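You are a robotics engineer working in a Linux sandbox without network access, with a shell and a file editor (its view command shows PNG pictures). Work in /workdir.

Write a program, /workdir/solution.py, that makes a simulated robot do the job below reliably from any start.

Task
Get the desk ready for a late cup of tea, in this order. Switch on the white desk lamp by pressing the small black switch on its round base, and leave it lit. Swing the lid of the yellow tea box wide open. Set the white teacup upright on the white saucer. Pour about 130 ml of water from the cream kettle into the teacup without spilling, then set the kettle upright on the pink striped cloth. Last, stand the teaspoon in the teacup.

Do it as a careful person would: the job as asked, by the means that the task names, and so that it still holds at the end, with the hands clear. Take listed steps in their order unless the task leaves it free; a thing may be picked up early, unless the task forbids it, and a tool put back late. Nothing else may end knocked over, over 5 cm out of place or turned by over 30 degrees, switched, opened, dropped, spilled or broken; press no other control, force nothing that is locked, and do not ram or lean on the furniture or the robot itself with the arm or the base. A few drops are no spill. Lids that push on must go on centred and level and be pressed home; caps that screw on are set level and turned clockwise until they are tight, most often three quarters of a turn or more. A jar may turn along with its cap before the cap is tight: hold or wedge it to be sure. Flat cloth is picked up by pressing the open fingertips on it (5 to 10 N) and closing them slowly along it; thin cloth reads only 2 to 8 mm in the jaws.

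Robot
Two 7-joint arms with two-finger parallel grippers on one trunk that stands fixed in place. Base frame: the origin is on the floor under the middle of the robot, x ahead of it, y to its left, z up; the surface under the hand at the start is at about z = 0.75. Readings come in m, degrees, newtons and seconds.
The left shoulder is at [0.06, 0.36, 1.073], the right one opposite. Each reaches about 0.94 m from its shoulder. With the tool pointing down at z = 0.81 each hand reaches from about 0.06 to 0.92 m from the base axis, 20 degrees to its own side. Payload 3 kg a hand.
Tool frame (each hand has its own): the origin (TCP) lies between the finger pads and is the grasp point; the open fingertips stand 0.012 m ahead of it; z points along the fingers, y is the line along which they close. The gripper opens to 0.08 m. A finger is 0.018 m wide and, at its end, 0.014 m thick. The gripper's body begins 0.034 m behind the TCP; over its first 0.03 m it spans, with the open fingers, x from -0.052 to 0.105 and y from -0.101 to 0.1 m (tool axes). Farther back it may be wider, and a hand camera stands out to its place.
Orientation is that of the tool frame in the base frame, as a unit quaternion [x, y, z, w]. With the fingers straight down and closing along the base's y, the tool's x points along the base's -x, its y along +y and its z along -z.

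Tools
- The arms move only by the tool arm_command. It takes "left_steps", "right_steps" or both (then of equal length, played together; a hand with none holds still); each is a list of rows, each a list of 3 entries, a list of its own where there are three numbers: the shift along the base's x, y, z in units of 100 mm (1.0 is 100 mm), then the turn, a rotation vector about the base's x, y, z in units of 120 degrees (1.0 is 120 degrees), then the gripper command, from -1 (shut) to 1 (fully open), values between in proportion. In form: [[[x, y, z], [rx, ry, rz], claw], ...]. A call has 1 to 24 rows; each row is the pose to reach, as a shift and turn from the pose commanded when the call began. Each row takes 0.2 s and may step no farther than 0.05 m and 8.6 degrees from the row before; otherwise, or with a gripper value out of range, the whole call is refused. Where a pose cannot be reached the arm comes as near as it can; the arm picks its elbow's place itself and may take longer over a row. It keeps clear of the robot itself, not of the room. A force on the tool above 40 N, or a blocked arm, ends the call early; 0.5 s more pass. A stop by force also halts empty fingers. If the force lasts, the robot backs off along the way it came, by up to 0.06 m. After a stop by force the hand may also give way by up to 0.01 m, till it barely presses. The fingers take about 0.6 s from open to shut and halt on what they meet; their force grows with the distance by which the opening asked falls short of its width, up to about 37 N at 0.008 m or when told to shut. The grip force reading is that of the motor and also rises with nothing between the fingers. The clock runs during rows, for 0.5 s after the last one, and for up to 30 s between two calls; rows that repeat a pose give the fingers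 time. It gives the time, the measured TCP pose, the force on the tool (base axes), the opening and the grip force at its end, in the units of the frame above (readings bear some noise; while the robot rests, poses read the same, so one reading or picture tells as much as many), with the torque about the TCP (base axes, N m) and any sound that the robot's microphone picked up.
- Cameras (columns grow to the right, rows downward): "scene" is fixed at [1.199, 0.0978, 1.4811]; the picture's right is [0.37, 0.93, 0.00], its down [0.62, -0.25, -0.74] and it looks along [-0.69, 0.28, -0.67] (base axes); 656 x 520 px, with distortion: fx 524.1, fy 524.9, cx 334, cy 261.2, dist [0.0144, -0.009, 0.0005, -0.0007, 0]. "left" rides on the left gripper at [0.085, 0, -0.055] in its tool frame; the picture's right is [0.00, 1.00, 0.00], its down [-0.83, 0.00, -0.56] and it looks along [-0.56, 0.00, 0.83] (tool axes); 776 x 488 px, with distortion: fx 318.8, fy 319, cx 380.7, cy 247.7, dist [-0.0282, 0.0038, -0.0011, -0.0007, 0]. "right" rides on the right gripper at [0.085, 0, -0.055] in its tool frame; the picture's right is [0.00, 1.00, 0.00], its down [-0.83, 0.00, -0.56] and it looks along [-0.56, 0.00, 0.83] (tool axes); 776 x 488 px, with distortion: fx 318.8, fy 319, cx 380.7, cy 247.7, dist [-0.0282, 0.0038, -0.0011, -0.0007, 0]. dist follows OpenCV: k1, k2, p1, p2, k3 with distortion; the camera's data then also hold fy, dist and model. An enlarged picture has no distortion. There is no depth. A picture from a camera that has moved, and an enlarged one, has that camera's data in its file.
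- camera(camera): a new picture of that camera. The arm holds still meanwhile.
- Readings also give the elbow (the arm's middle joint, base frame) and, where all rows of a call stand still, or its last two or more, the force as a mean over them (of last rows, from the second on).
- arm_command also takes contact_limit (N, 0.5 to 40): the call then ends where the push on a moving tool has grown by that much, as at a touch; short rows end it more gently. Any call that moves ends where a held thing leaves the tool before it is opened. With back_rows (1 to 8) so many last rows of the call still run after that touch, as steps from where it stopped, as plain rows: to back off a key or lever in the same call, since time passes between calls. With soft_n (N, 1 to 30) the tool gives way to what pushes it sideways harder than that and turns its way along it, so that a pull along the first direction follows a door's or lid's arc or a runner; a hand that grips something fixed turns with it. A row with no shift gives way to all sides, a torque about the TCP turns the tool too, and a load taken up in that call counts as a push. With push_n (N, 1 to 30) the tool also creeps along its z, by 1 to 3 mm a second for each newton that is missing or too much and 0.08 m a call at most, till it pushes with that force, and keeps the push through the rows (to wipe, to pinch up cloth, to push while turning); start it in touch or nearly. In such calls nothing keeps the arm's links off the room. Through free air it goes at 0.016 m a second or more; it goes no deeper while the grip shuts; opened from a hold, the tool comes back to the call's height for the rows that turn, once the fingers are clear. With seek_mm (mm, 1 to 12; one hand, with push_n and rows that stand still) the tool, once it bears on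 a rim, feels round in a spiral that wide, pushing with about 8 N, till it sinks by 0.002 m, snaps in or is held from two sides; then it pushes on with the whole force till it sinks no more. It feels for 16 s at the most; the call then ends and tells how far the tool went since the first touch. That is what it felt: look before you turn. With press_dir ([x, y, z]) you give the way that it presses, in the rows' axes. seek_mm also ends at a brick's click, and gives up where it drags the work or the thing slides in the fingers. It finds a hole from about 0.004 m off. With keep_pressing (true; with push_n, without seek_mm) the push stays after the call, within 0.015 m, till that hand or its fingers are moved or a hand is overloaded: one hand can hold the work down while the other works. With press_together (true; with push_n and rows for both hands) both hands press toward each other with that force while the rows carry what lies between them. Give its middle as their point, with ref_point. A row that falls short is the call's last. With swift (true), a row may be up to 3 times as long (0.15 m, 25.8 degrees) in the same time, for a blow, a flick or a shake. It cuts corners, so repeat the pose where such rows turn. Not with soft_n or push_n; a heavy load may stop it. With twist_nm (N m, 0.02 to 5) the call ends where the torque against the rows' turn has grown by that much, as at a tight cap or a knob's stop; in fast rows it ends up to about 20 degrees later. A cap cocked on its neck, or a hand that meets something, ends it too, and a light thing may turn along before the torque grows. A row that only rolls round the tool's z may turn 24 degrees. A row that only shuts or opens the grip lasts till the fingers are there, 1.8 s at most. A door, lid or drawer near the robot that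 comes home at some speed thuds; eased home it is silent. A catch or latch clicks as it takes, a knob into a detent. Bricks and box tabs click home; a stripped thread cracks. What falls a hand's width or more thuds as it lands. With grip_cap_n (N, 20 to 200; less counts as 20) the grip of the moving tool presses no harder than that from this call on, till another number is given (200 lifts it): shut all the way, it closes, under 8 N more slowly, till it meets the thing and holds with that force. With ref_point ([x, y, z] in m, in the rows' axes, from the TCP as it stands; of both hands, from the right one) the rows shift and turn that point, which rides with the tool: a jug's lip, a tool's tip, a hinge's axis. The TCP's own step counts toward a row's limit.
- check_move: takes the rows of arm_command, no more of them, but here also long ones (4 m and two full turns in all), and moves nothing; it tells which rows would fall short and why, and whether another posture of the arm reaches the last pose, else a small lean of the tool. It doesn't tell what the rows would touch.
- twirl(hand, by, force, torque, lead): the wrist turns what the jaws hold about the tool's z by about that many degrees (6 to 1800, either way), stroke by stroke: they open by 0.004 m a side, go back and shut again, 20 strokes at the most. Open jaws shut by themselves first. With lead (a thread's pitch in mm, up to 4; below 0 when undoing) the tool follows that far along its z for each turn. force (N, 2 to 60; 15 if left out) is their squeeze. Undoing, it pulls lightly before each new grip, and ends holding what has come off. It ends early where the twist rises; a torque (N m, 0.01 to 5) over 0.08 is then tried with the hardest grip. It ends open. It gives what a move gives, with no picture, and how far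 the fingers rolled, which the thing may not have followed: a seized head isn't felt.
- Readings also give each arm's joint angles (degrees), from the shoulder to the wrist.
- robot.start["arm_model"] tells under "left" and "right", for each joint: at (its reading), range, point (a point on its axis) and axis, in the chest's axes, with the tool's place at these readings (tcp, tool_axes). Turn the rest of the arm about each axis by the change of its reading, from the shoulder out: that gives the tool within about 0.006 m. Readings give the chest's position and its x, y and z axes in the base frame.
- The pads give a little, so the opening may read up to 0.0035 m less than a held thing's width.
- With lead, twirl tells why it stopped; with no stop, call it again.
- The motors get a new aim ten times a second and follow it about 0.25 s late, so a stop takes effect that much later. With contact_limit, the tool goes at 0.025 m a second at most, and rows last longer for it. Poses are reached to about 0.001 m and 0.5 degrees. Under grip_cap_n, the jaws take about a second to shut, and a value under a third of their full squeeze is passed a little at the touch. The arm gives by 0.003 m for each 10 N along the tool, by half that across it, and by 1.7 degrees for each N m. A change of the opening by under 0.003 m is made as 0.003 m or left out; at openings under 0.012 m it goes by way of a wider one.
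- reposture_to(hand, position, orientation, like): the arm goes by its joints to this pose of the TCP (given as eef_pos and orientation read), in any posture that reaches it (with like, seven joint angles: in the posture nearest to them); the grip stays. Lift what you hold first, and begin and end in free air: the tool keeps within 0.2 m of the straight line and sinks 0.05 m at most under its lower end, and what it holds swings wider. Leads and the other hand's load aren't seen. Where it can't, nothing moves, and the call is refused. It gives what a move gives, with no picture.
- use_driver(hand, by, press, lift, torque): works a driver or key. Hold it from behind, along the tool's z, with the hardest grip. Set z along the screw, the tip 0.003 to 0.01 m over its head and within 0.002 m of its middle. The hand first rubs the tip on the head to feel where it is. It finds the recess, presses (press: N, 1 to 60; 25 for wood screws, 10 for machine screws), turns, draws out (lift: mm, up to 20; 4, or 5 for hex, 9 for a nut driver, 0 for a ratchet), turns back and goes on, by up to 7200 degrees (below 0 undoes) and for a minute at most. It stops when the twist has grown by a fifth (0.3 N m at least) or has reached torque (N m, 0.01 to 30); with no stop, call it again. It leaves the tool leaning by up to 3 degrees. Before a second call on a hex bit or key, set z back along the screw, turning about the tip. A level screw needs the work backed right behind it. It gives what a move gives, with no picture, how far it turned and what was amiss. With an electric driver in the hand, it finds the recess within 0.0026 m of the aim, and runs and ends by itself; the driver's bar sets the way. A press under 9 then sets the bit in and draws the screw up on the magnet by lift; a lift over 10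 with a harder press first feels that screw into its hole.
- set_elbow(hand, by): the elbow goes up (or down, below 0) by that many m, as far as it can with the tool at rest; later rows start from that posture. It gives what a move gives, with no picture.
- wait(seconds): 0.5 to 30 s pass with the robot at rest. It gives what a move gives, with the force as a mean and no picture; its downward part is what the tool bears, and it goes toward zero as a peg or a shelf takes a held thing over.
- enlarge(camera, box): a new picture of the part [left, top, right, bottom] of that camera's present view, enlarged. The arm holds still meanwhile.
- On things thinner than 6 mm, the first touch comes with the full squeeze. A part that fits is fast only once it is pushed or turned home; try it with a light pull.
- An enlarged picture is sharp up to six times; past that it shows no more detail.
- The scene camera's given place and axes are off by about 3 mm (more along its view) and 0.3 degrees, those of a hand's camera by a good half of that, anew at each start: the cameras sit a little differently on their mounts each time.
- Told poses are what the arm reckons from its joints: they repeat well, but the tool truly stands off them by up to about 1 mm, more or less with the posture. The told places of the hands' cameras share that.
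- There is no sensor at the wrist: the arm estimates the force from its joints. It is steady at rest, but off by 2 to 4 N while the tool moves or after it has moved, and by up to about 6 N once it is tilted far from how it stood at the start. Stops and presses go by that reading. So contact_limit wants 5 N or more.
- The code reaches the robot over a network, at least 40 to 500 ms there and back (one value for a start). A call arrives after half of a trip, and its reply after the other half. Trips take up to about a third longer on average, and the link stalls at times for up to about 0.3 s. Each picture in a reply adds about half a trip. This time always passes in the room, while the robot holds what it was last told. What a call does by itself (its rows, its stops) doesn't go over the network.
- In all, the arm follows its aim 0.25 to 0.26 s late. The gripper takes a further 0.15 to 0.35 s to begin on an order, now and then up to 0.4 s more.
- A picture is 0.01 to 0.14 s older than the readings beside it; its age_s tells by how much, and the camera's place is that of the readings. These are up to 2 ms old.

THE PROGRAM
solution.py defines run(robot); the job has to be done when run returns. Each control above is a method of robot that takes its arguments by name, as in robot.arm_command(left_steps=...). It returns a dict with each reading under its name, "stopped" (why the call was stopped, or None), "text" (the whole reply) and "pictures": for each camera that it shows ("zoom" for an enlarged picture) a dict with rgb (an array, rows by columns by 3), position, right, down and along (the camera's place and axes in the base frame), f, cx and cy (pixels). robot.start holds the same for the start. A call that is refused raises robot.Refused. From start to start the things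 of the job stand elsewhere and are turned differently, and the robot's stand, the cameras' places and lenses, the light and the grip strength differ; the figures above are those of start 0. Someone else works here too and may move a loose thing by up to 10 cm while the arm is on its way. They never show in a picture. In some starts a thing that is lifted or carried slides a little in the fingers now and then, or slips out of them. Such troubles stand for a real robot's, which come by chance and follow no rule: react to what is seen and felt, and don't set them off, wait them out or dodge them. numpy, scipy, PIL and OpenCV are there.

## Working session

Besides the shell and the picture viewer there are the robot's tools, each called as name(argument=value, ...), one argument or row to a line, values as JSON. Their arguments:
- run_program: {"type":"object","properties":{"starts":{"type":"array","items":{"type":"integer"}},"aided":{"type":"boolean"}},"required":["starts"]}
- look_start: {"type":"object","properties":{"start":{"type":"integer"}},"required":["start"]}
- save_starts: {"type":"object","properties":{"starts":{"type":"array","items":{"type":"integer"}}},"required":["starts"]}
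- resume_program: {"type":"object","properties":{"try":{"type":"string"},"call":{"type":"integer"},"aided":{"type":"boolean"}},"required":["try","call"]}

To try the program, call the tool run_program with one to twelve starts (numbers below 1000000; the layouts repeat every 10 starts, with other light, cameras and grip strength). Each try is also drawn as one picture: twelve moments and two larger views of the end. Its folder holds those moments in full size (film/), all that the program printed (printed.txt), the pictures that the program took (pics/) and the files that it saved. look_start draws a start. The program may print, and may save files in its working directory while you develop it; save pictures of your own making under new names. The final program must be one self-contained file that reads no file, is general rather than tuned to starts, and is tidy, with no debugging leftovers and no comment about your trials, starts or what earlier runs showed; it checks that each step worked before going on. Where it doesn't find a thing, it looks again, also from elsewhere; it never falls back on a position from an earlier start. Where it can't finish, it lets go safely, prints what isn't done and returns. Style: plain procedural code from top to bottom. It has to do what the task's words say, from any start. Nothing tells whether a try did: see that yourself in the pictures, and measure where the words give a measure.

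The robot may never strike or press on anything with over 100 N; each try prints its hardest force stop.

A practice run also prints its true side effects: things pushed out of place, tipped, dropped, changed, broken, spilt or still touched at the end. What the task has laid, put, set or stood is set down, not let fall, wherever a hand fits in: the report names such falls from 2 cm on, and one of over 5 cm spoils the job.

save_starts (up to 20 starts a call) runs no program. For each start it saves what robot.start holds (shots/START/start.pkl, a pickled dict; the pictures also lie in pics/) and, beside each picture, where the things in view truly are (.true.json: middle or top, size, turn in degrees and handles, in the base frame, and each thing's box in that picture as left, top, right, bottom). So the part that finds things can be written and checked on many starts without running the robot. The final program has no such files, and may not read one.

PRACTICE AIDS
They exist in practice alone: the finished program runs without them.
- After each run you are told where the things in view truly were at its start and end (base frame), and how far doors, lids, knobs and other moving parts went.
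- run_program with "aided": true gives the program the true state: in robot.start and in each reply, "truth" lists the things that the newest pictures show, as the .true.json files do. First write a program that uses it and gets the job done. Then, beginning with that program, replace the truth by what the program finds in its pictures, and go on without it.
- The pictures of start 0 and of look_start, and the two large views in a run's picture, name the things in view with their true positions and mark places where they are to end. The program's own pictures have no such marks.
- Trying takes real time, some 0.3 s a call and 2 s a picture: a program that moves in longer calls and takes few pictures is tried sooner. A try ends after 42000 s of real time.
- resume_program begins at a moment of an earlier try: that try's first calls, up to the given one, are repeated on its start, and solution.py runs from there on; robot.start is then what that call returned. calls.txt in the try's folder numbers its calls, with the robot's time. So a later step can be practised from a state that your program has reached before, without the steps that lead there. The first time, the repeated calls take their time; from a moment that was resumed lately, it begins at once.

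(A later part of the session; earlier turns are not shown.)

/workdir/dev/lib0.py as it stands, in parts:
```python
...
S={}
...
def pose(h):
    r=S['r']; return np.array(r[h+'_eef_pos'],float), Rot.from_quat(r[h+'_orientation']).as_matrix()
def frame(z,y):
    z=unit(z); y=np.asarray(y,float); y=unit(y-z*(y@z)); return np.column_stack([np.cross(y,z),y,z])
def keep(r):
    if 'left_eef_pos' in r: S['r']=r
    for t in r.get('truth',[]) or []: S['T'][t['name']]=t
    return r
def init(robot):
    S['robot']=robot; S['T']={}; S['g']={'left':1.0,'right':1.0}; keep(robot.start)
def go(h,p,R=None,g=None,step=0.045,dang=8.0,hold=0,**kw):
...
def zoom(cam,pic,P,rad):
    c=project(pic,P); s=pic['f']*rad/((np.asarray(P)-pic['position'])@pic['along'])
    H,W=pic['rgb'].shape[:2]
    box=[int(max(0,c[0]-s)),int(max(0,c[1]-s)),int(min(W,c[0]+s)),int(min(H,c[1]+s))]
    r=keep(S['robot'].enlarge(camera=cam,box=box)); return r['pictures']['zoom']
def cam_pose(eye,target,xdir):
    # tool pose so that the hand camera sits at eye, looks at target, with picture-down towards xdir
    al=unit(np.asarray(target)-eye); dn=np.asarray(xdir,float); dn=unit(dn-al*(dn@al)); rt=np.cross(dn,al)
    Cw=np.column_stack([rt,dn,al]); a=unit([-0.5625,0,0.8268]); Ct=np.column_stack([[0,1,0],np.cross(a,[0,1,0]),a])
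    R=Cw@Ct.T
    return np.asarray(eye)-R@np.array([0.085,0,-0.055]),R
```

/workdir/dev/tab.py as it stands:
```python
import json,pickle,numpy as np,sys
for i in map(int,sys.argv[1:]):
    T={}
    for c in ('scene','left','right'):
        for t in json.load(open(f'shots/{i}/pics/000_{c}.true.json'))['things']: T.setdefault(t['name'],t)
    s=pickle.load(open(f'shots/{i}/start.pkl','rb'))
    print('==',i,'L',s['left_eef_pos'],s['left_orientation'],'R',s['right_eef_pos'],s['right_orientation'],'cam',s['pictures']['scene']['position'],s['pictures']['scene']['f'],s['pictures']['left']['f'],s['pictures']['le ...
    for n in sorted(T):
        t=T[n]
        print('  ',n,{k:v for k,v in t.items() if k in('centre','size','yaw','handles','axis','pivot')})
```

```bash
cd /workdir; ls -R runs | tail -50; cat runs/003*/calls.txt
```

```text
001_zoom.json
001_zoom.png

runs/003_start0:
calls.txt
film
film.png
pics
printed.txt
solution.py

runs/003_start0/film:
00_0s.png
01_0s.png
02_0s.png
03_5s.png
04_5s.png
05_5s.png
06_5s.png
07_5s.png
08_5s.png
09_5s.png
10_5s.png
11_5s.png

runs/003_start0/pics:
000_left.json
000_left.png
000_right.json
000_right.png
000_scene.json
000_scene.png
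001_zoom.json
001_zoom.png
002_zoom.json
002_zoom.png
003_zoom.json
003_zoom.png
004_zoom.json
004_zoom.png
005_zoom.json
005_zoom.png
006_zoom.json
006_zoom.png
008_left.json
008_left.png
009_zoom.json
009_zoom.png
010_zoom.json
010_zoom.png
1 0.1 s enlarge
2 0.3 s enlarge
3 0.5 s enlarge
4 0.7 s enlarge
5 0.9 s enlarge
6 1.1 s enlarge
7 3.0 s arm_command
8 3.1 s camera
9 3.3 s enlarge
10 3.5 s enlarge
11 3.7 s check_move
12 5.3 s wait
```

```bash
cd /workdir; cut -c1-600 runs/003*/printed.txt | head -70; cat > dev/mont.py <<'E'
import cv2,sys,numpy as np
# mont.py out cols cellw files...
out,cols,cw=sys.argv[1],int(sys.argv[2]),int(sys.argv[3])
ims=[]
for f in sys.argv[4:]:
    im=cv2.imread(f); s=cw/im.shape[1]
    im=cv2.resize(im,None,fx=s,fy=s,interpolation=cv2.INTER_AREA if s<1 else cv2.INTER_CUBIC)[:,:cw]
    if im.shape[1]<cw: im=np.pad(im,((0,0),(0,cw-im.shape[1]),(0,0)))
    lab='/'.join(f.split('/')[-3::2])[:-4]
    cv2.putText(im,lab,(3,12),0,0.4,(0,0,0),3); cv2.putText(im,lab,(3,12),0,0.4,(0,255,255),1)
    ims.append(im)
rows=[]
for i in range(0,len(ims),cols):
    r=ims[i:i+cols]; h=max(a.shape[0] for a in r)
    r=[np.pad(a,((0,h-a.shape[0]),(0,0),(0,0))) for a in r]+[np.zeros((h,cw,3),np.uint8)]*(cols-len(r))
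    rows.append(np.hstack(r))
cv2.imwrite(out,np.vstack(rows))
E
python3 dev/mont.py view/m.png 3 600 runs/003*/pics/00[1-6]_zoom.png; python3 dev/mont.py view/m2.png 3 600 runs/003*/pics/008_left.png runs/003*/pics/009_zoom.png runs/003*/pics/010_zoom.png
```

```text
kettle {'position': array([1.199 , 0.0978, 1.4811]), 'right': array([0.3711, 0.9286, 0.    ]), 'down': array([ 0.6211, -0.2482, -0.7434]), 'along': array([-0.6903,  0.2759, -0.6688]), 'f': 1886.3, 'cx': 778.4, 'cy': 374.2, 'age_s': 0.03, 'rgb': (521, 656, 3)} 0.5832524299621582 0.0
teacup {'position': array([1.199 , 0.0978, 1.4811]), 'right': array([0.3711, 0.9286, 0.    ]), 'down': array([ 0.6211, -0.2482, -0.7434]), 'along': array([-0.6903,  0.2759, -0.6688]), 'f': 4021.1, 'cx': 374.0, 'cy': 361.7, 'age_s': 0.02, 'rgb': (521, 656, 3)} 1.103389024734497 0.0
tea box {'position': array([1.199 , 0.0978, 1.4811]), 'right': array([0.3711, 0.9286, 0.    ]), 'down': array([ 0.6211, -0.2482, -0.7434]), 'along': array([-0.6903,  0.2759, -0.6688]), 'f': 3850.5, 'cx': 34.0, 'cy': 140.9, 'age_s': 0.02, 'rgb': (521, 656, 3)} 1.5788989067077637 0.0
saucer {'position': array([1.199 , 0.0978, 1.4811]), 'right': array([0.3711, 0.9286, 0.    ]), 'down': array([ 0.6211, -0.2482, -0.7434]), 'along': array([-0.6903,  0.2759, -0.6688]), 'f': 2709.9, 'cx': 506.0, 'cy': -102.3, 'age_s': 0.043, 'rgb': (521, 656, 3)} 2.139436960220337 0.0
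teaspoon {'position': array([1.199 , 0.0978, 1.4811]), 'right': array([0.3711, 0.9286, 0.    ]), 'down': array([ 0.6211, -0.2482, -0.7434]), 'along': array([-0.6903,  0.2759, -0.6688]), 'f': 2307.7, 'cx': 571.6, 'cy': -486.3, 'age_s': 0.02, 'rgb': (521, 656, 3)} 2.623263359069824 0.0
desk lamp switch {'position': array([1.199 , 0.0978, 1.4811]), 'right': array([0.3711, 0.9286, 0.    ]), 'down': array([ 0.6211, -0.2482, -0.7434]), 'along': array([-0.6903,  0.2759, -0.6688]), 'f': 1998.5, 'cx': -290.9, 'cy': -14.3, 'age_s': 0.043, 'rgb': (521, 656, 3)} 3.1094682216644287 0.0
clock: 0.0
left_eef_pos: [0.3544, 0.4626, 1.101]
left_orientation: [0.0, 1.0, 0.0, 0.0]
left_force: [0.0, 0.0, 0.0]
left_torque: [0.0, 0.0, 0.0]
left_width: 0.0799
left_grasp_force: 0.0
left_joint angles: [-19.1, -45.2, -0.1, 154.1, -0.1, 71.1, -19.2]
left_elbow: [-0.097, 0.3061, 1.354]
right_eef_pos: [0.4063, 0.0571, 1.054]
right_orientation: [0.0, 1.0, 0.0, -0.001]
right_force: [0.0, 0.0, 0.0]
right_torque: [0.0, 0.0, 0.0]
right_width: 0.0799
right_grasp_force: 0.1
right_joint angles: [45.4, 0.1, 4.9, 121.0, 0.0, 58.9, 50.3]
right_elbow: [0.113, -0.2961, 1.389]
chest position: [-0.0, -0.0002, 1.073]
chest axes: [[1.0, 0.0, 0.0], [0.0, 1.0, 0.0], [0.0, 0.0, 1.0]]
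go left [0.492 0.393 0.968] err mm [-0.5 -1.   0.5] deg 0.4 F [-1.1, -0.1, -0.3] w 0.0799 stop None t 3.0
clock: 3.0
left_eef_pos: [0.4917, 0.3922, 0.9682]
left_orientation: [-0.383, 0.923, 0.009, 0.014]
left_force: [-1.1, -0.1, -0.3]
left_torque: [-0.1, -0.16, -0.06]
left_width: 0.0799
left_grasp_force: 0.1
left_joint angles: [-24.5, -11.9, 21.0, 148.4, 4.2, 41.6, 38.1]
left_elbow: [0.0809, 0.3371, 1.398]
right_eef_pos: [0.4059, 0.0569, 1.0542]
right_orientation: [0.0, 1.0, 0.0, 0.0]
right_force: [-0.2, -0.1, 0.7]
right_torque: [-0.12, 0.07, -0.07]
right_width: 0.0799
right_grasp_force: 0.0
right_joint angles: [45.4, 0.1, 4.9, 121.0, 0.0, 58.9, 50.3]
right_elbow: [0.113, -0.2961, 1.389]
left joints allow a turn about the tool's z of: [250.0, -110.0]
chest position: [-0.0004, -0.0004, 1.073]
chest axes: [[1.0, -0.0001, 0.0004], [0.0001, 1.0, 0.0002], [-0.0004, -0.0002, 1.0]]
dict_keys([]) 4.347264289855957
taken
{'position': array([0.4306, 0.3301, 1.02  ]), 'right': array([-0.7067,  0.7075,  0.0035]), 'down': array([0.5723, 0.5689, 0.5906]), 'along': array([ 0.4158,  0.4194, -0.807 ]), 'f': 1107.2, 'cx': 390.1, 'cy': 242.4, 'age_s': 0.029, 'rgb': (487, 776, 3)}
{'stopped': None, 'text': 'left hand would fall short: row 1 (row 1: the arm is stretched; short by 0.128 m and 0.0 degrees; no clear posture reaches the last pose from here)', 'left hand would fall short': 'row 1 (row 1: the arm is stretched; short by 0.128 m and 0.0 degrees; no clear posture reaches the last pose from here)', 'truth': [{'name': 'desk lamp switch', 'centre': [0.749, 0.585, 0.772], 'handles': [[0.749, 0.585, 0.775]], 'moves': 'slides', 'axis': [0.0, 0.0, -1.0], 'now': -0.0, 'shut_open': [0.0, 0.002]}, {'name': 'tea box lid', 'centre': [0.544, 0.445, 0.8], 'handles': [[0.523, 0
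{'stopped': None, 'text': 'clock: 5.3\nleft_eef_pos: [0.4919, 0.3928, 0.9673]\nleft_orientation: [-0.382, 0.924, 0.008, 0.015]\nleft_force: [-0.6, 0.7, 0.9]\nleft_mean force: [-0.64, 0.59, 0.9]\nleft_torque: [-0.21, -0.11, 0.02]\nleft_width: 0.0799\nleft_grasp_force: 0.1\nleft_joint angles: [-24.5, -11.9, 20.9, 148.5, 4.3, 41.4, 37.8]\nleft_elbow: [0.0809, 0.3371, 1.398]\nright_eef_pos: [0.4062, 0.0572, 1.054]\nright_orientation: [0.0, 1.0, 0.0, -0.001]\nright_force: [0.1, -0.1, 0.3]\nright_mean force: [0.12, -0.08, 0.29]\nright_torque: [-0.03, 0.15, -0.17]\nright_width: 0.0799\nright_grasp_fo
['Refused', '_answer', '_n', 'start']
```

View /workdir/view/m.png

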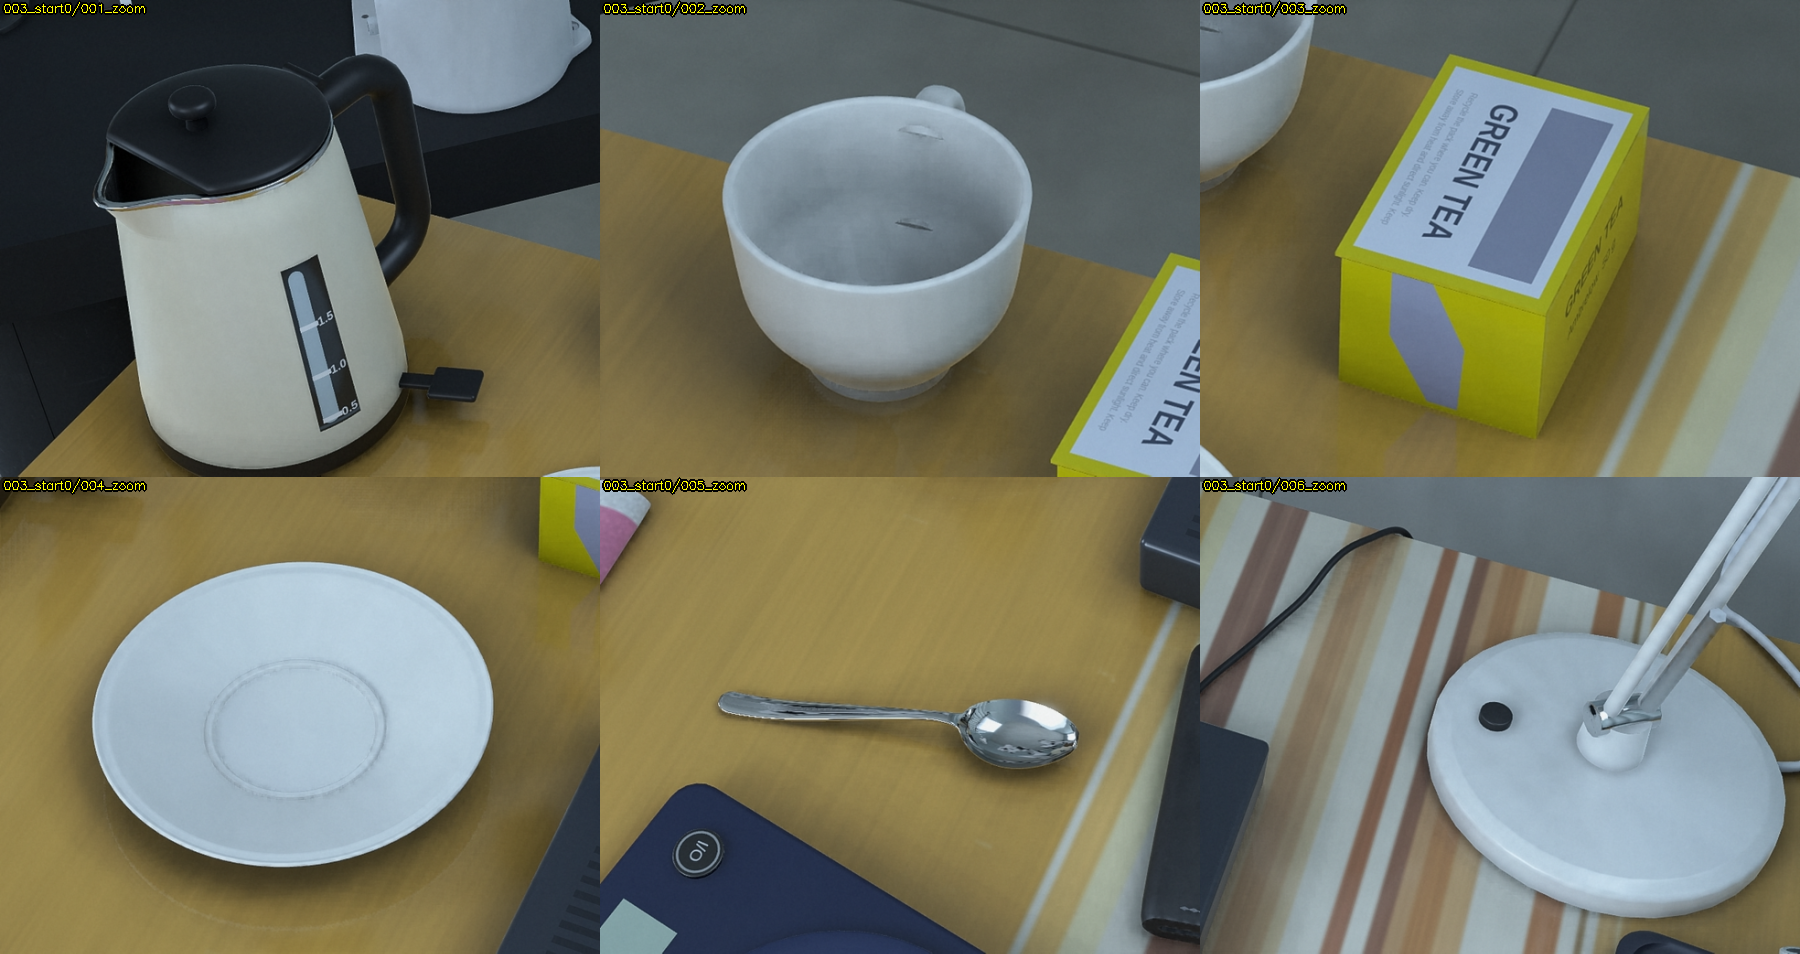

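View /workdir/view/m2.png

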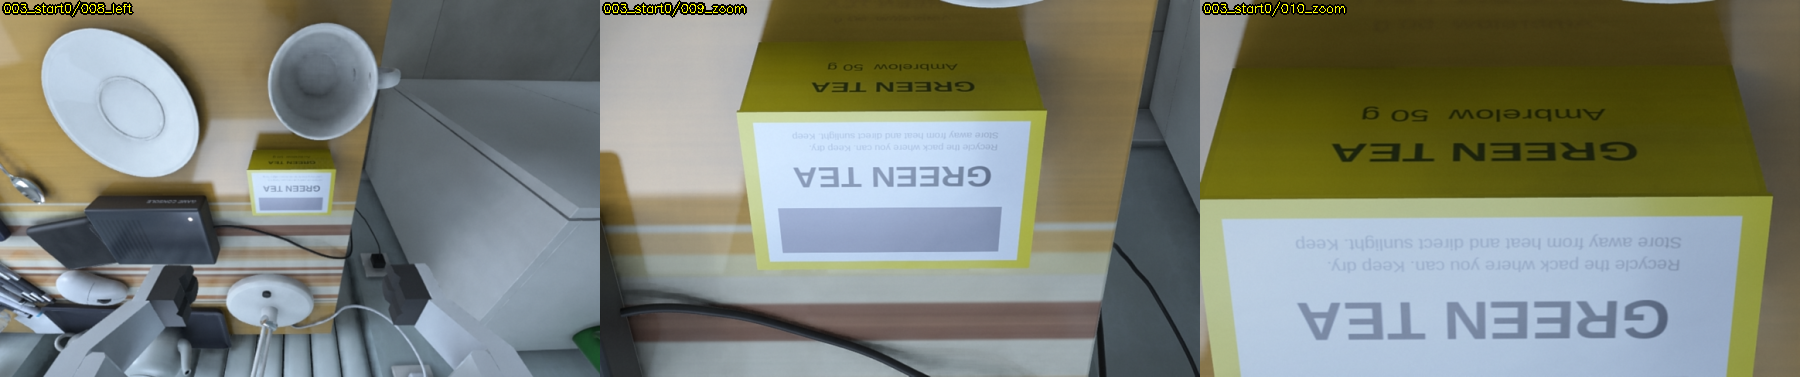

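```bash
cd /workdir
cat > dev/e2.py <<'E'
def shot(h,P=None,rad=None):
    r=keep(S['robot'].camera(camera=h)); p=r['pictures'][h]
    if P is not None: return zoom(h,p,P,rad)
    return p
def run(robot):
    init(robot); T=S['T']
    # view the left fingers with the right camera
    go('left',[0.42,0.36,1.12],frame([0,0,-1],[0,1,0]),g=0.0,hold=4)
    tip=pose('left')[0]
    p,R=cam_pose(tip+[0,-0.25,0.0],tip,[0,0,1.0])
    print(p,R)
    p,R=cam_pose(tip+[0,-0.25,0.0],tip,[0,0,-1.0])
    print(p,R)
    p,R=cam_pose(tip+[0,-0.25,0.0],tip,[0,0,1.0])
    r=keep(robot.reposture_to(hand='right',position=list(p),orientation=list(Rot.from_matrix(R).as_quat())))
    print(r['text'])
    shot('right',tip+[0,0,0.02],0.05)
    go('left',tip,frame([0,0,-1],[1,0,0]),hold=3)
    shot('right',tip+[0,0,0.02],0.05)
    shot('right',tip+[0,0,0.02],0.12)
    go('left',tip,g=-1,hold=4)
    shot('right',tip+[0,0,0.02],0.04)
    go('left',tip,frame([0,0,-1],[0,1,0]),hold=3)
    shot('right',tip+[0,0,0.05],0.12)
E
cat dev/lib0.py dev/e2.py > solution.py
```

```text
(no output)
```

run_program(
  starts=[0],
  aided=true,
)

```text
start 0: the program ran to its end; ended at 18 s after 15 calls; force stops 0; side effects: none; picture: runs/004_start0/film.png
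truly, at the start (base frame, m): desk lamp switch middle [0.749, 0.585, 0.772], slid to -0.0 (shut 0.0, open 0.002); tea box lid middle [0.544, 0.445, 0.8], turned to -0.0 degrees (shut 0.0, open 115.0); teacup middle [0.436, 0.391, 0.781], turned 140.0 degrees; saucer middle [0.608, 0.269, 0.76], turned -45.0 degrees; kettle middle [0.373, 0.168, 0.848], turned 121.0 degrees; dish cloth middle [0.643, 0.007, 0.753], its own corners [[0.535, 0.008, 0.751], [0.539, 0.002, 0.753], [0.542, 0.006, 0.754], [0.543, 0.011, 0.756]], 27% lying open; teaspoon middle [0.779, 0.176, 0.757], turned 59.0 degrees; kettle lid middle [0.387, 0.143, 0.949], turned to -0.0 degrees (shut 0.0, open 82.0); kettle switch middle [0.444, 0.238, 0.772], turned to -0.0 degrees (shut 0.0, open 14.0); tea box middle [0.544, 0.445, 0.774], turned -45.0 degrees
truly, at the end (base frame, m): desk lamp switch middle [0.749, 0.585, 0.772], slid to -0.0 (shut 0.0, open 0.002); tea box lid middle [0.544, 0.445, 0.8], turned to -0.0 degrees (shut 0.0, open 115.0); teacup middle [0.436, 0.391, 0.781], turned 140.0 degrees; saucer middle [0.608, 0.269, 0.76], turned -45.0 degrees; kettle middle [0.373, 0.168, 0.848], turned 121.0 degrees; dish cloth middle [0.643, 0.007, 0.753], its own corners [[0.535, 0.008, 0.751], [0.539, 0.002, 0.753], [0.542, 0.006, 0.754], [0.543, 0.011, 0.756]], 27% lying open; teaspoon middle [0.779, 0.176, 0.757], turned 59.0 degrees; kettle lid middle [0.387, 0.143, 0.949], turned to -0.0 degrees (shut 0.0, open 82.0); kettle switch middle [0.444, 0.238, 0.772], turned to -0.0 degrees (shut 0.0, open 14.0); tea box middle [0.544, 0.445, 0.774], turned -45.0 degrees
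truly, parts that move: desk lamp switch slides from 0 (shut) to 2 (open) mm: -0 at the start, -0 to -0 on the way, -0 at the end; tea box lid turns from 0 (shut) to 115 (open) degrees: -0 at the start, -0 to -0 on the way, -0 at the end; kettle lid turns from 0 (shut) to 82 (open) degrees: -0 at the start, -0 to -0 on the way, -0 at the end; kettle switch turns from 0 (shut) to 14 (open) degrees: -0 at the start, -0 to -0 on the way, -0 at the end
go left [0.42 0.36 1.12] err mm [-0.3 -0.1 -0.6] deg 0.0 F [0.1, -0.4, 0.2] w 0.04 stop None t 2.0
[0.4197     0.20318629 1.15874041] [[ 0.         -1.          0.        ]
 [-0.56249874  0.          0.82679814]
 [-0.82679814  0.         -0.56249874]]
[0.4197     0.20318629 1.08005959] [[ 0.          1.          0.        ]
 [-0.56249874  0.          0.82679814]
 [ 0.82679814  0.          0.56249874]]
clock: 6.1
left_eef_pos: [0.4197, 0.3599, 1.1194]
left_orientation: [0.0, 1.0, 0.0, 0.0]
left_force: [-1.3, 0.4, 1.1]
left_torque: [-0.18, -0.25, 0.01]
left_width: 0.04
left_grasp_force: 0.1
left_joint angles: [-12.6, -36.4, 10.7, 145.3, 6.7, 70.8, -6.2]
left_elbow: [-0.0561, 0.3181, 1.375]
right_eef_pos: [0.4197, 0.2032, 1.1584]
right_orientation: [-0.624, 0.627, 0.329, 0.33]
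right_force: [0.1, -0.3, 0.9]
right_torque: [-0.06, 0.04, -0.1]
right_width: 0.0799
right_grasp_force: 0.0
right_joint angles: [44.6, 3.1, 11.0, 115.5, 69.1, 29.4, -87.9]
right_elbow: [0.1191, -0.28, 1.3839]
chest position: [-0.0, -0.0002, 1.073]
chest axes: [[1.0, 0.0, 0.0], [0.0, 1.0, 0.0], [0.0, 0.0, 1.0]]
go left [0.42  0.36  1.119] err mm [0.  0.3 0.5] deg 0.2 F [-0.2, -0.2, 0.2] w 0.04 stop None t 10.1
go left [0.42  0.36  1.119] err mm [0.  0.3 0.5] deg 0.1 F [-0.2, -0.1, 0.2] w 0.0 stop None t 13.1
go left [0.42  0.36  1.119] err mm [ 0.  -0.3 -0.9] deg 0.1 F [0.3, -0.1, 0.5] w 0.0 stop None t 17.2
```

```bash
cd /workdir; cat > dev/grid.py <<'E'
import cv2,json,numpy as np
def load(f):
    p=json.load(open(f[:-4]+'.json')); p={k:(np.array(v) if isinstance(v,list) else v) for k,v in p.items()}
    p['rgb']=cv2.imread(f)[:,:,::-1].copy(); return p
def project(pic,P):
    d=np.asarray(P,float)-pic['position']
    x=d@pic['right']/(d@pic['along']); y=d@pic['down']/(d@pic['along'])
    if pic.get('dist') is not None:
        k1,k2,p1,p2,k3=pic['dist']; r2=x*x+y*y; s=1+k1*r2+k2*r2*r2+k3*r2**3
        x,y=x*s+2*p1*x*y+p2*(r2+2*x*x), y*s+p1*(r2+2*y*y)+2*p2*x*y
    return np.stack([pic['cx']+pic['f']*x,pic['cy']+pic.get('fy',pic['f'])*y],-1)
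def rect(pic,o,u,v,ur,vr,res,step):
    us=np.arange(ur[0],ur[1],res); vs=np.arange(vr[1],vr[0],-res)
    P=np.asarray(o)+us[None,:,None]*np.asarray(u,float)+vs[:,None,None]*np.asarray(v,float)
    q=project(pic,P).astype(np.float32)
    im=cv2.remap(pic['rgb'][:,:,::-1].copy(),q[...,0],q[...,1],cv2.INTER_LINEAR)
    ov=im.copy()
    for a in np.arange(np.ceil(ur[0]/step)*step,ur[1],step):
        x=int(round((a-ur[0])/res)); cv2.line(ov,(x,0),(x,len(vs)),(0,0,255),1); cv2.putText(im,'%d'%round(a*1000),(x+2,len(vs)-4),0,0.35,(0,255,255),1); cv2.putText(ov,'%d'%round(a*1000),(x+2,len(vs)-4),0,0.35,(0,255,255),1)
    for a in np.arange(np.ceil(vr[0]/step)*step,vr[1],step):
        y=int(round((vr[1]-a)/res)); cv2.line(ov,(0,y),(len(us),y),(0,0,255),1); cv2.putText(im,'%d'%round(a*1000),(2,y-2),0,0.35,(0,255,255),1); cv2.putText(ov,'%d'%round(a*1000),(2,y-2),0,0.35,(0,255,255),1)
    return cv2.addWeighted(im,0.65,ov,0.35,0)
E
python3 - <<'E'
import sys,glob; sys.path.insert(0,'dev')
from grid import *
fs=sorted(glob.glob('runs/004_start0/pics/*zoom.png')); print(fs)
tip=[0.42,0.36,1.1195]
ims=[]
for f,s in zip(fs,(0.04,0.04,0.12,0.04,0.12)):
    ims.append(rect(load(f),tip,[1,0,0],[0,0,1],(-s,s),(-0.02,2*s-0.02),s/300,0.01 if s<0.1 else 0.02)[:600,:600])
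cv2.imwrite('view/m.png',np.vstack([np.hstack([ims[0],ims[1],ims[3]]),np.hstack([ims[2],ims[4],ims[4]*0])]))
E
```

```text
['runs/004_start0/pics/005_zoom.png', 'runs/004_start0/pics/008_zoom.png', 'runs/004_start0/pics/010_zoom.png', 'runs/004_start0/pics/014_zoom.png', 'runs/004_start0/pics/017_zoom.png']
```

View /workdir/view/m.png

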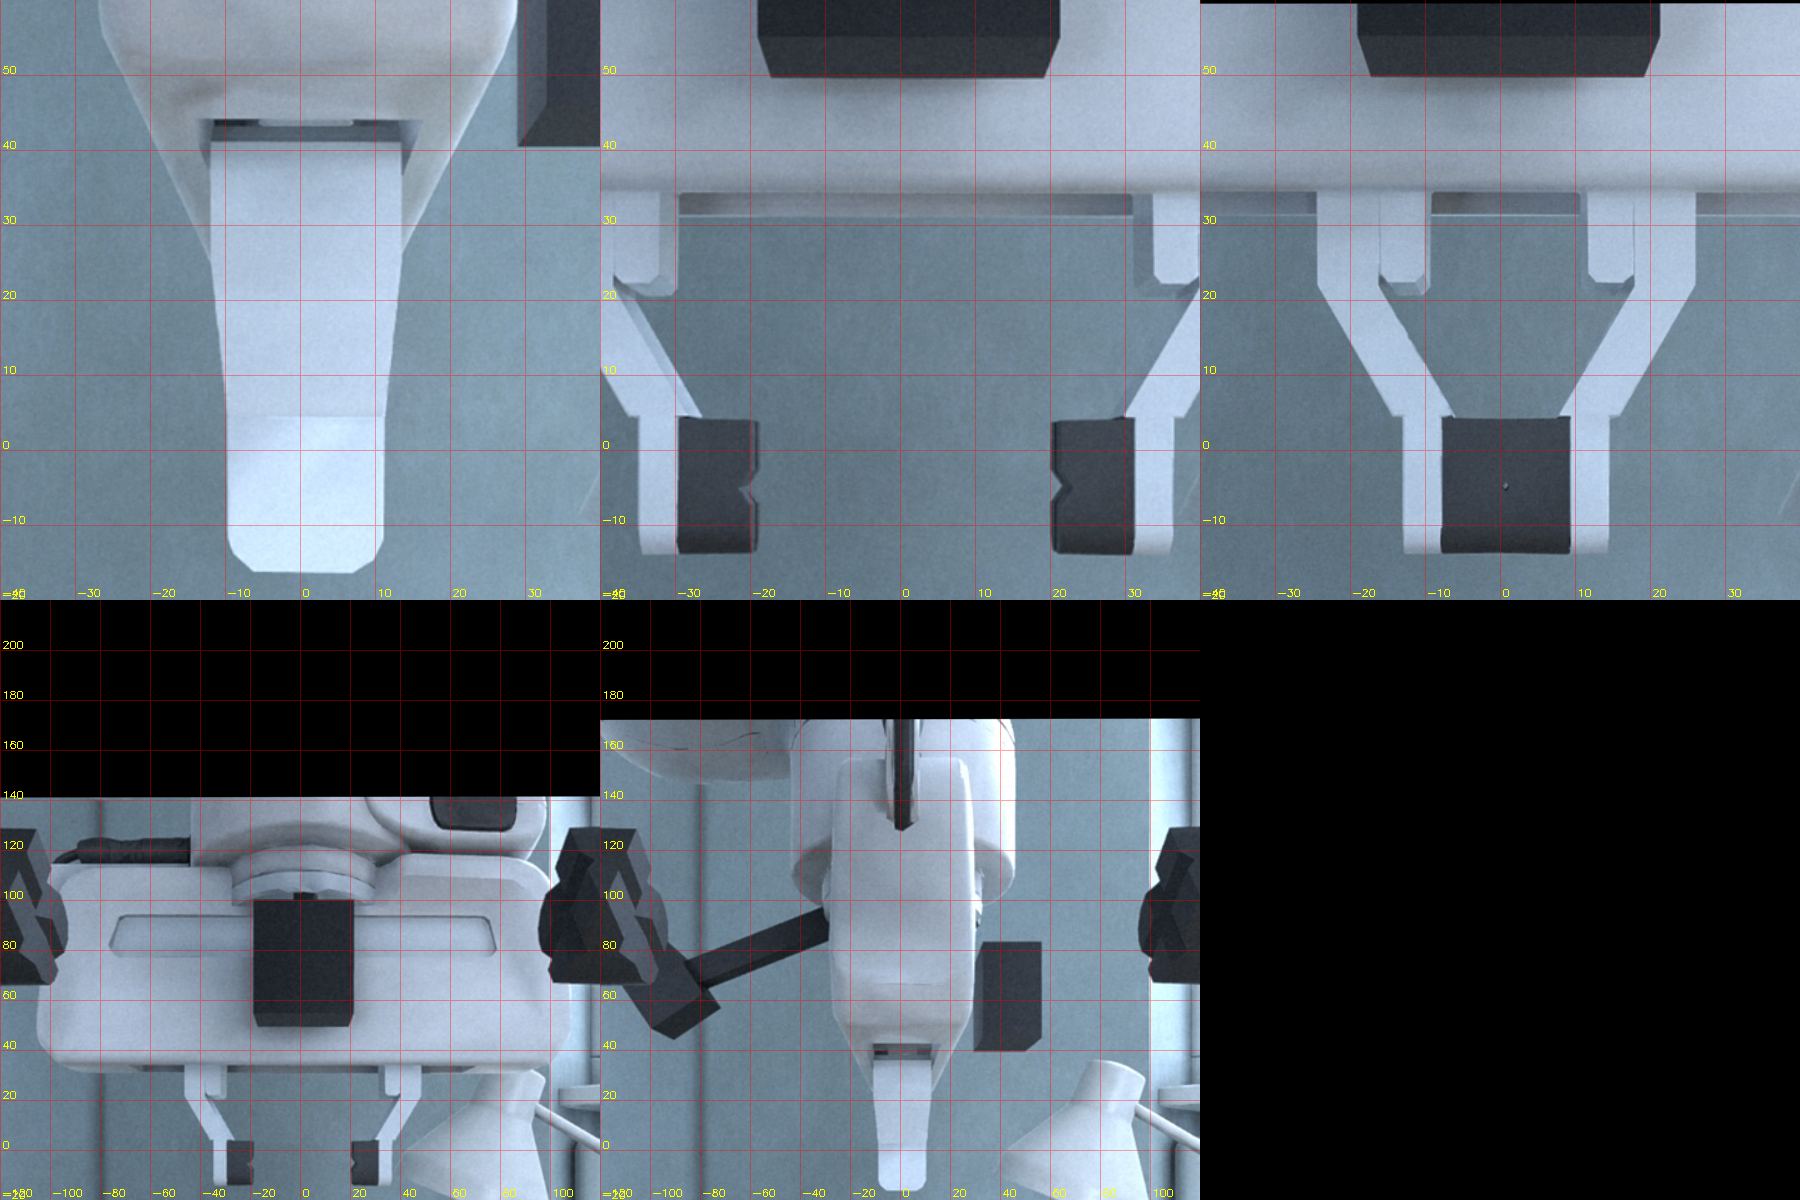

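```bash
cd /workdir
cat >> dev/lib0.py <<'E'
def shot(h,P=None,rad=None):
    r=keep(S['robot'].camera(camera=h)); p=r['pictures'][h]
    if P is not None: return zoom(h,p,P,rad)
    return p
def repo(h,p,R,**kw):
    r=keep(S['robot'].reposture_to(hand=h,position=[float(v) for v in p],orientation=[float(v) for v in Rot.from_matrix(R).as_quat()],**kw))
    print('repo',h,np.round(p,3),r[h+'_joint angles'],r['stopped']); return r
E
cat > dev/e3.py <<'E'
def run(robot):
    init(robot); T=S['T']
    k=np.array([0.36,-0.29,0.86])
    p,R=cam_pose(k+[0.03,-0.33,0.0],k+[0.03,0,0],[0,0,1.0])
    repo('right',p+[0,0,0.15],R); go('right',p,R,hold=2)
    shot('right',k+[0.03,0,0],0.14)
    shot('right',k+[0.1,0,0.03],0.07)
    shot('right',k+[-0.06,0,0.07],0.05)
    go('right',p+[0,0,0.25],R)
    p,R=cam_pose(k+[0.03,0,0.42],k+[0.03,0,0],[1,0,0])
    repo('right',p,R); go('right',p,R,hold=2)
    shot('right',k+[0.03,0,0.08],0.13)
    b=np.array([0.65,-0.12,0.8])
    p,R=cam_pose(b+[-0.03,0.22,0.005],b+[-0.03,0,0],[0,0,1.0])
    try:
        repo('left',[0.5,0.2,1.0],R); go('left',p,R,hold=2)
        shot('left',b+[0,0.046,-0.02],0.045)
        shot('left',b+[-0.03,0.046,0],0.015)
        c=np.array([0.485-0.013*0.934,-0.103-0.013*0.358,0.78])
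        p,R=cam_pose(c+[-0.358*0.25,0.934*0.25,0.02],c,[0,0,1.0])
        go('left',p,R,hold=2)
        shot('left',c,0.075)
        go('left',p+[0,0,0.1],R,hold=2)
        p,R=cam_pose(c+[0,0,0.22],c,[0,-1,0])
        go('left',p,R,hold=2)
        shot('left',c,0.075)
    except robot.Refused as e: print(e)
E
cat dev/lib0.py dev/e3.py > solution.py
```

```text
(no output)
```

run_program(
  starts=[2],
)

```text
start 2: the program ran to its end; ended at 30 s after 26 calls; force stops 0; side effects: none; picture: runs/005_start2/film.png
truly, at the start (base frame, m): desk lamp switch middle [0.893, -0.166, 0.772], slid to -0.0 (shut 0.0, open 0.002); tea box lid middle [0.649, -0.12, 0.8], turned to -0.0 degrees (shut 0.0, open 115.0); teacup middle [0.485, -0.103, 0.781], turned 21.0 degrees; saucer middle [0.57, -0.29, 0.76], turned -90.0 degrees; kettle middle [0.391, -0.29, 0.848], turned 0.0 degrees; dish cloth middle [0.41, -0.5, 0.753], its own corners [[0.334, -0.423, 0.751], [0.333, -0.43, 0.753], [0.337, -0.429, 0.754], [0.341, -0.426, 0.756]], 27% lying open; teaspoon middle [0.6, -0.44, 0.757], turned 90.0 degrees; kettle lid middle [0.363, -0.289, 0.949], turned to -0.0 degrees (shut 0.0, open 82.0); kettle switch middle [0.415, -0.387, 0.772], turned to -0.0 degrees (shut 0.0, open 14.0); scale power key middle [0.588, -0.554, 0.766], slid to -0.0 (shut 0.0, open 0.002); tea box middle [0.65, -0.12, 0.774], turned -90.0 degrees
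truly, at the end (base frame, m): desk lamp switch middle [0.893, -0.166, 0.772], slid to -0.0 (shut 0.0, open 0.002); tea box lid middle [0.649, -0.12, 0.8], turned to -0.0 degrees (shut 0.0, open 115.0); teacup middle [0.485, -0.103, 0.781], turned 21.0 degrees; saucer middle [0.57, -0.29, 0.76], turned -90.0 degrees; kettle middle [0.391, -0.29, 0.848], turned 0.0 degrees; dish cloth middle [0.41, -0.5, 0.753], its own corners [[0.334, -0.423, 0.751], [0.333, -0.43, 0.753], [0.337, -0.429, 0.754], [0.341, -0.426, 0.756]], 27% lying open; teaspoon middle [0.6, -0.44, 0.757], turned 90.0 degrees; kettle lid middle [0.363, -0.289, 0.949], turned to -0.0 degrees (shut 0.0, open 82.0); tea box middle [0.65, -0.12, 0.774], turned -90.0 degrees; kettle switch middle [0.415, -0.387, 0.772], turned to -0.0 degrees (shut 0.0, open 14.0); game console middle [0.74, -0.31, 0.767], turned -90.0 degrees
truly, parts that move: desk lamp switch slides from 0 (shut) to 2 (open) mm: -0 at the start, -0 to -0 on the way, -0 at the end; tea box lid turns from 0 (shut) to 115 (open) degrees: -0 at the start, -0 to -0 on the way, -0 at the end; kettle lid turns from 0 (shut) to 82 (open) degrees: -0 at the start, -0 to -0 on the way, -0 at the end; kettle switch turns from 0 (shut) to 14 (open) degrees: -0 at the start, -0 to -0 on the way, -0 at the end; scale power key slides from 0 (shut) to 2 (open) mm: -0 at the start, -0 to -0 on the way, -0 at the end; scale tare key slides from 0 (shut) to 2 (open) mm: -0 at the start, -0 to -0 on the way, -0 at the end
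repo right [ 0.39  -0.527  1.049] [45.5, -67.5, -80.4, 135.5, -11.0, 83.8, -97.3] None
go right [ 0.39  -0.527  0.899] err mm [-0.2 -0.1  0.3] deg 0.4 F [-1.5, 1.6, -1.0] w 0.0801 stop None t 5.2
go right [ 0.39  -0.527  1.149] err mm [ 0.  -1.1 -0.7] deg 0.5 F [-1.2, 2.2, -2.4] w 0.0801 stop None t 8.8
repo right [ 0.429 -0.29   1.187] [-18.2, -11.3, 23.6, 111.1, 7.2, 113.4, 4.5] None
go right [ 0.429 -0.29   1.187] err mm [ 0.1 -0.3  0.1] deg 0.1 F [-1.6, 0.7, -2.1] w 0.0801 stop None t 13.6
repo left [0.5 0.2 1. ] [90.5, -67.1, -88.6, 147.8, -23.1, 34.2, -69.2] None
go left [0.62  0.006 0.842] err mm [-0.2  0.5 -0.1] deg 0.3 F [0.9, -1.9, -0.3] w 0.0801 stop None t 20.2
go left [0.418 0.036 0.832] err mm [ 0.   0.1 -0.1] deg 0.3 F [3.1, -1.3, -0.9] w 0.0801 stop None t 24.4
go left [0.418 0.036 0.932] err mm [0.1 0.2 0.4] deg 0.3 F [1.0, -1.5, -2.9] w 0.0801 stop None t 26.6
go left [ 0.473 -0.147  0.907] err mm [-18.2  62.4   8.6] deg 29.8 F [0.8, -0.5, -0.1] w 0.0801 stop None t 28.9
```

```bash
cd /workdir; python3 - <<'E'
import sys,glob; sys.path.insert(0,'dev')
from grid import *
fs=sorted(glob.glob('runs/005_start2/pics/*zoom.png')); print(fs)
o=[0.36,-0.29,0.75]
a=rect(load(fs[0]),o,[1,0,0],[0,0,1],(-0.11,0.17),(-0.01,0.24),0.00028,0.01)
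b=rect(load(fs[3]),[0.36,-0.29,0.94],[1,0,0],[0,1,0],(-0.10,0.17),(-0.11,0.11),0.00028,0.01)
b=np.pad(b,((0,a.shape[0]-b.shape[0]),(0,0),(0,0)))
cv2.imwrite('view/m.png',np.hstack([a,b]))
a=rect(load(fs[4]),[0.65,-0.074,0.75],[1,0,0],[0,0,1],(-0.045,0.045),(-0.005,0.065),0.00015,0.01)
b=rect(load(fs[5]),[0.62,-0.074,0.8],[1,0,0],[0,0,1],(-0.009,0.009),(-0.007,0.007),0.00003,0.002)
c=rect(load(fs[6]),[0.485-0.013*0.934,-0.103-0.013*0.358,0.75],[0.934,0.358,0],[0,0,1],(-0.05,0.075),(-0.005,0.075),0.00017,0.01)
h=min(a.shape[0],b.shape[0],c.shape[0])
cv2.imwrite('view/m2.png',np.hstack([a[-h:],b[-h:],c[-h:]]))
E
```

```text
['runs/005_start2/pics/005_zoom.png', 'runs/005_start2/pics/007_zoom.png', 'runs/005_start2/pics/009_zoom.png', 'runs/005_start2/pics/015_zoom.png', 'runs/005_start2/pics/020_zoom.png', 'runs/005_start2/pics/022_zoom.png', 'runs/005_start2/pics/026_zoom.png', 'runs/005_start2/pics/030_zoom.png']
```

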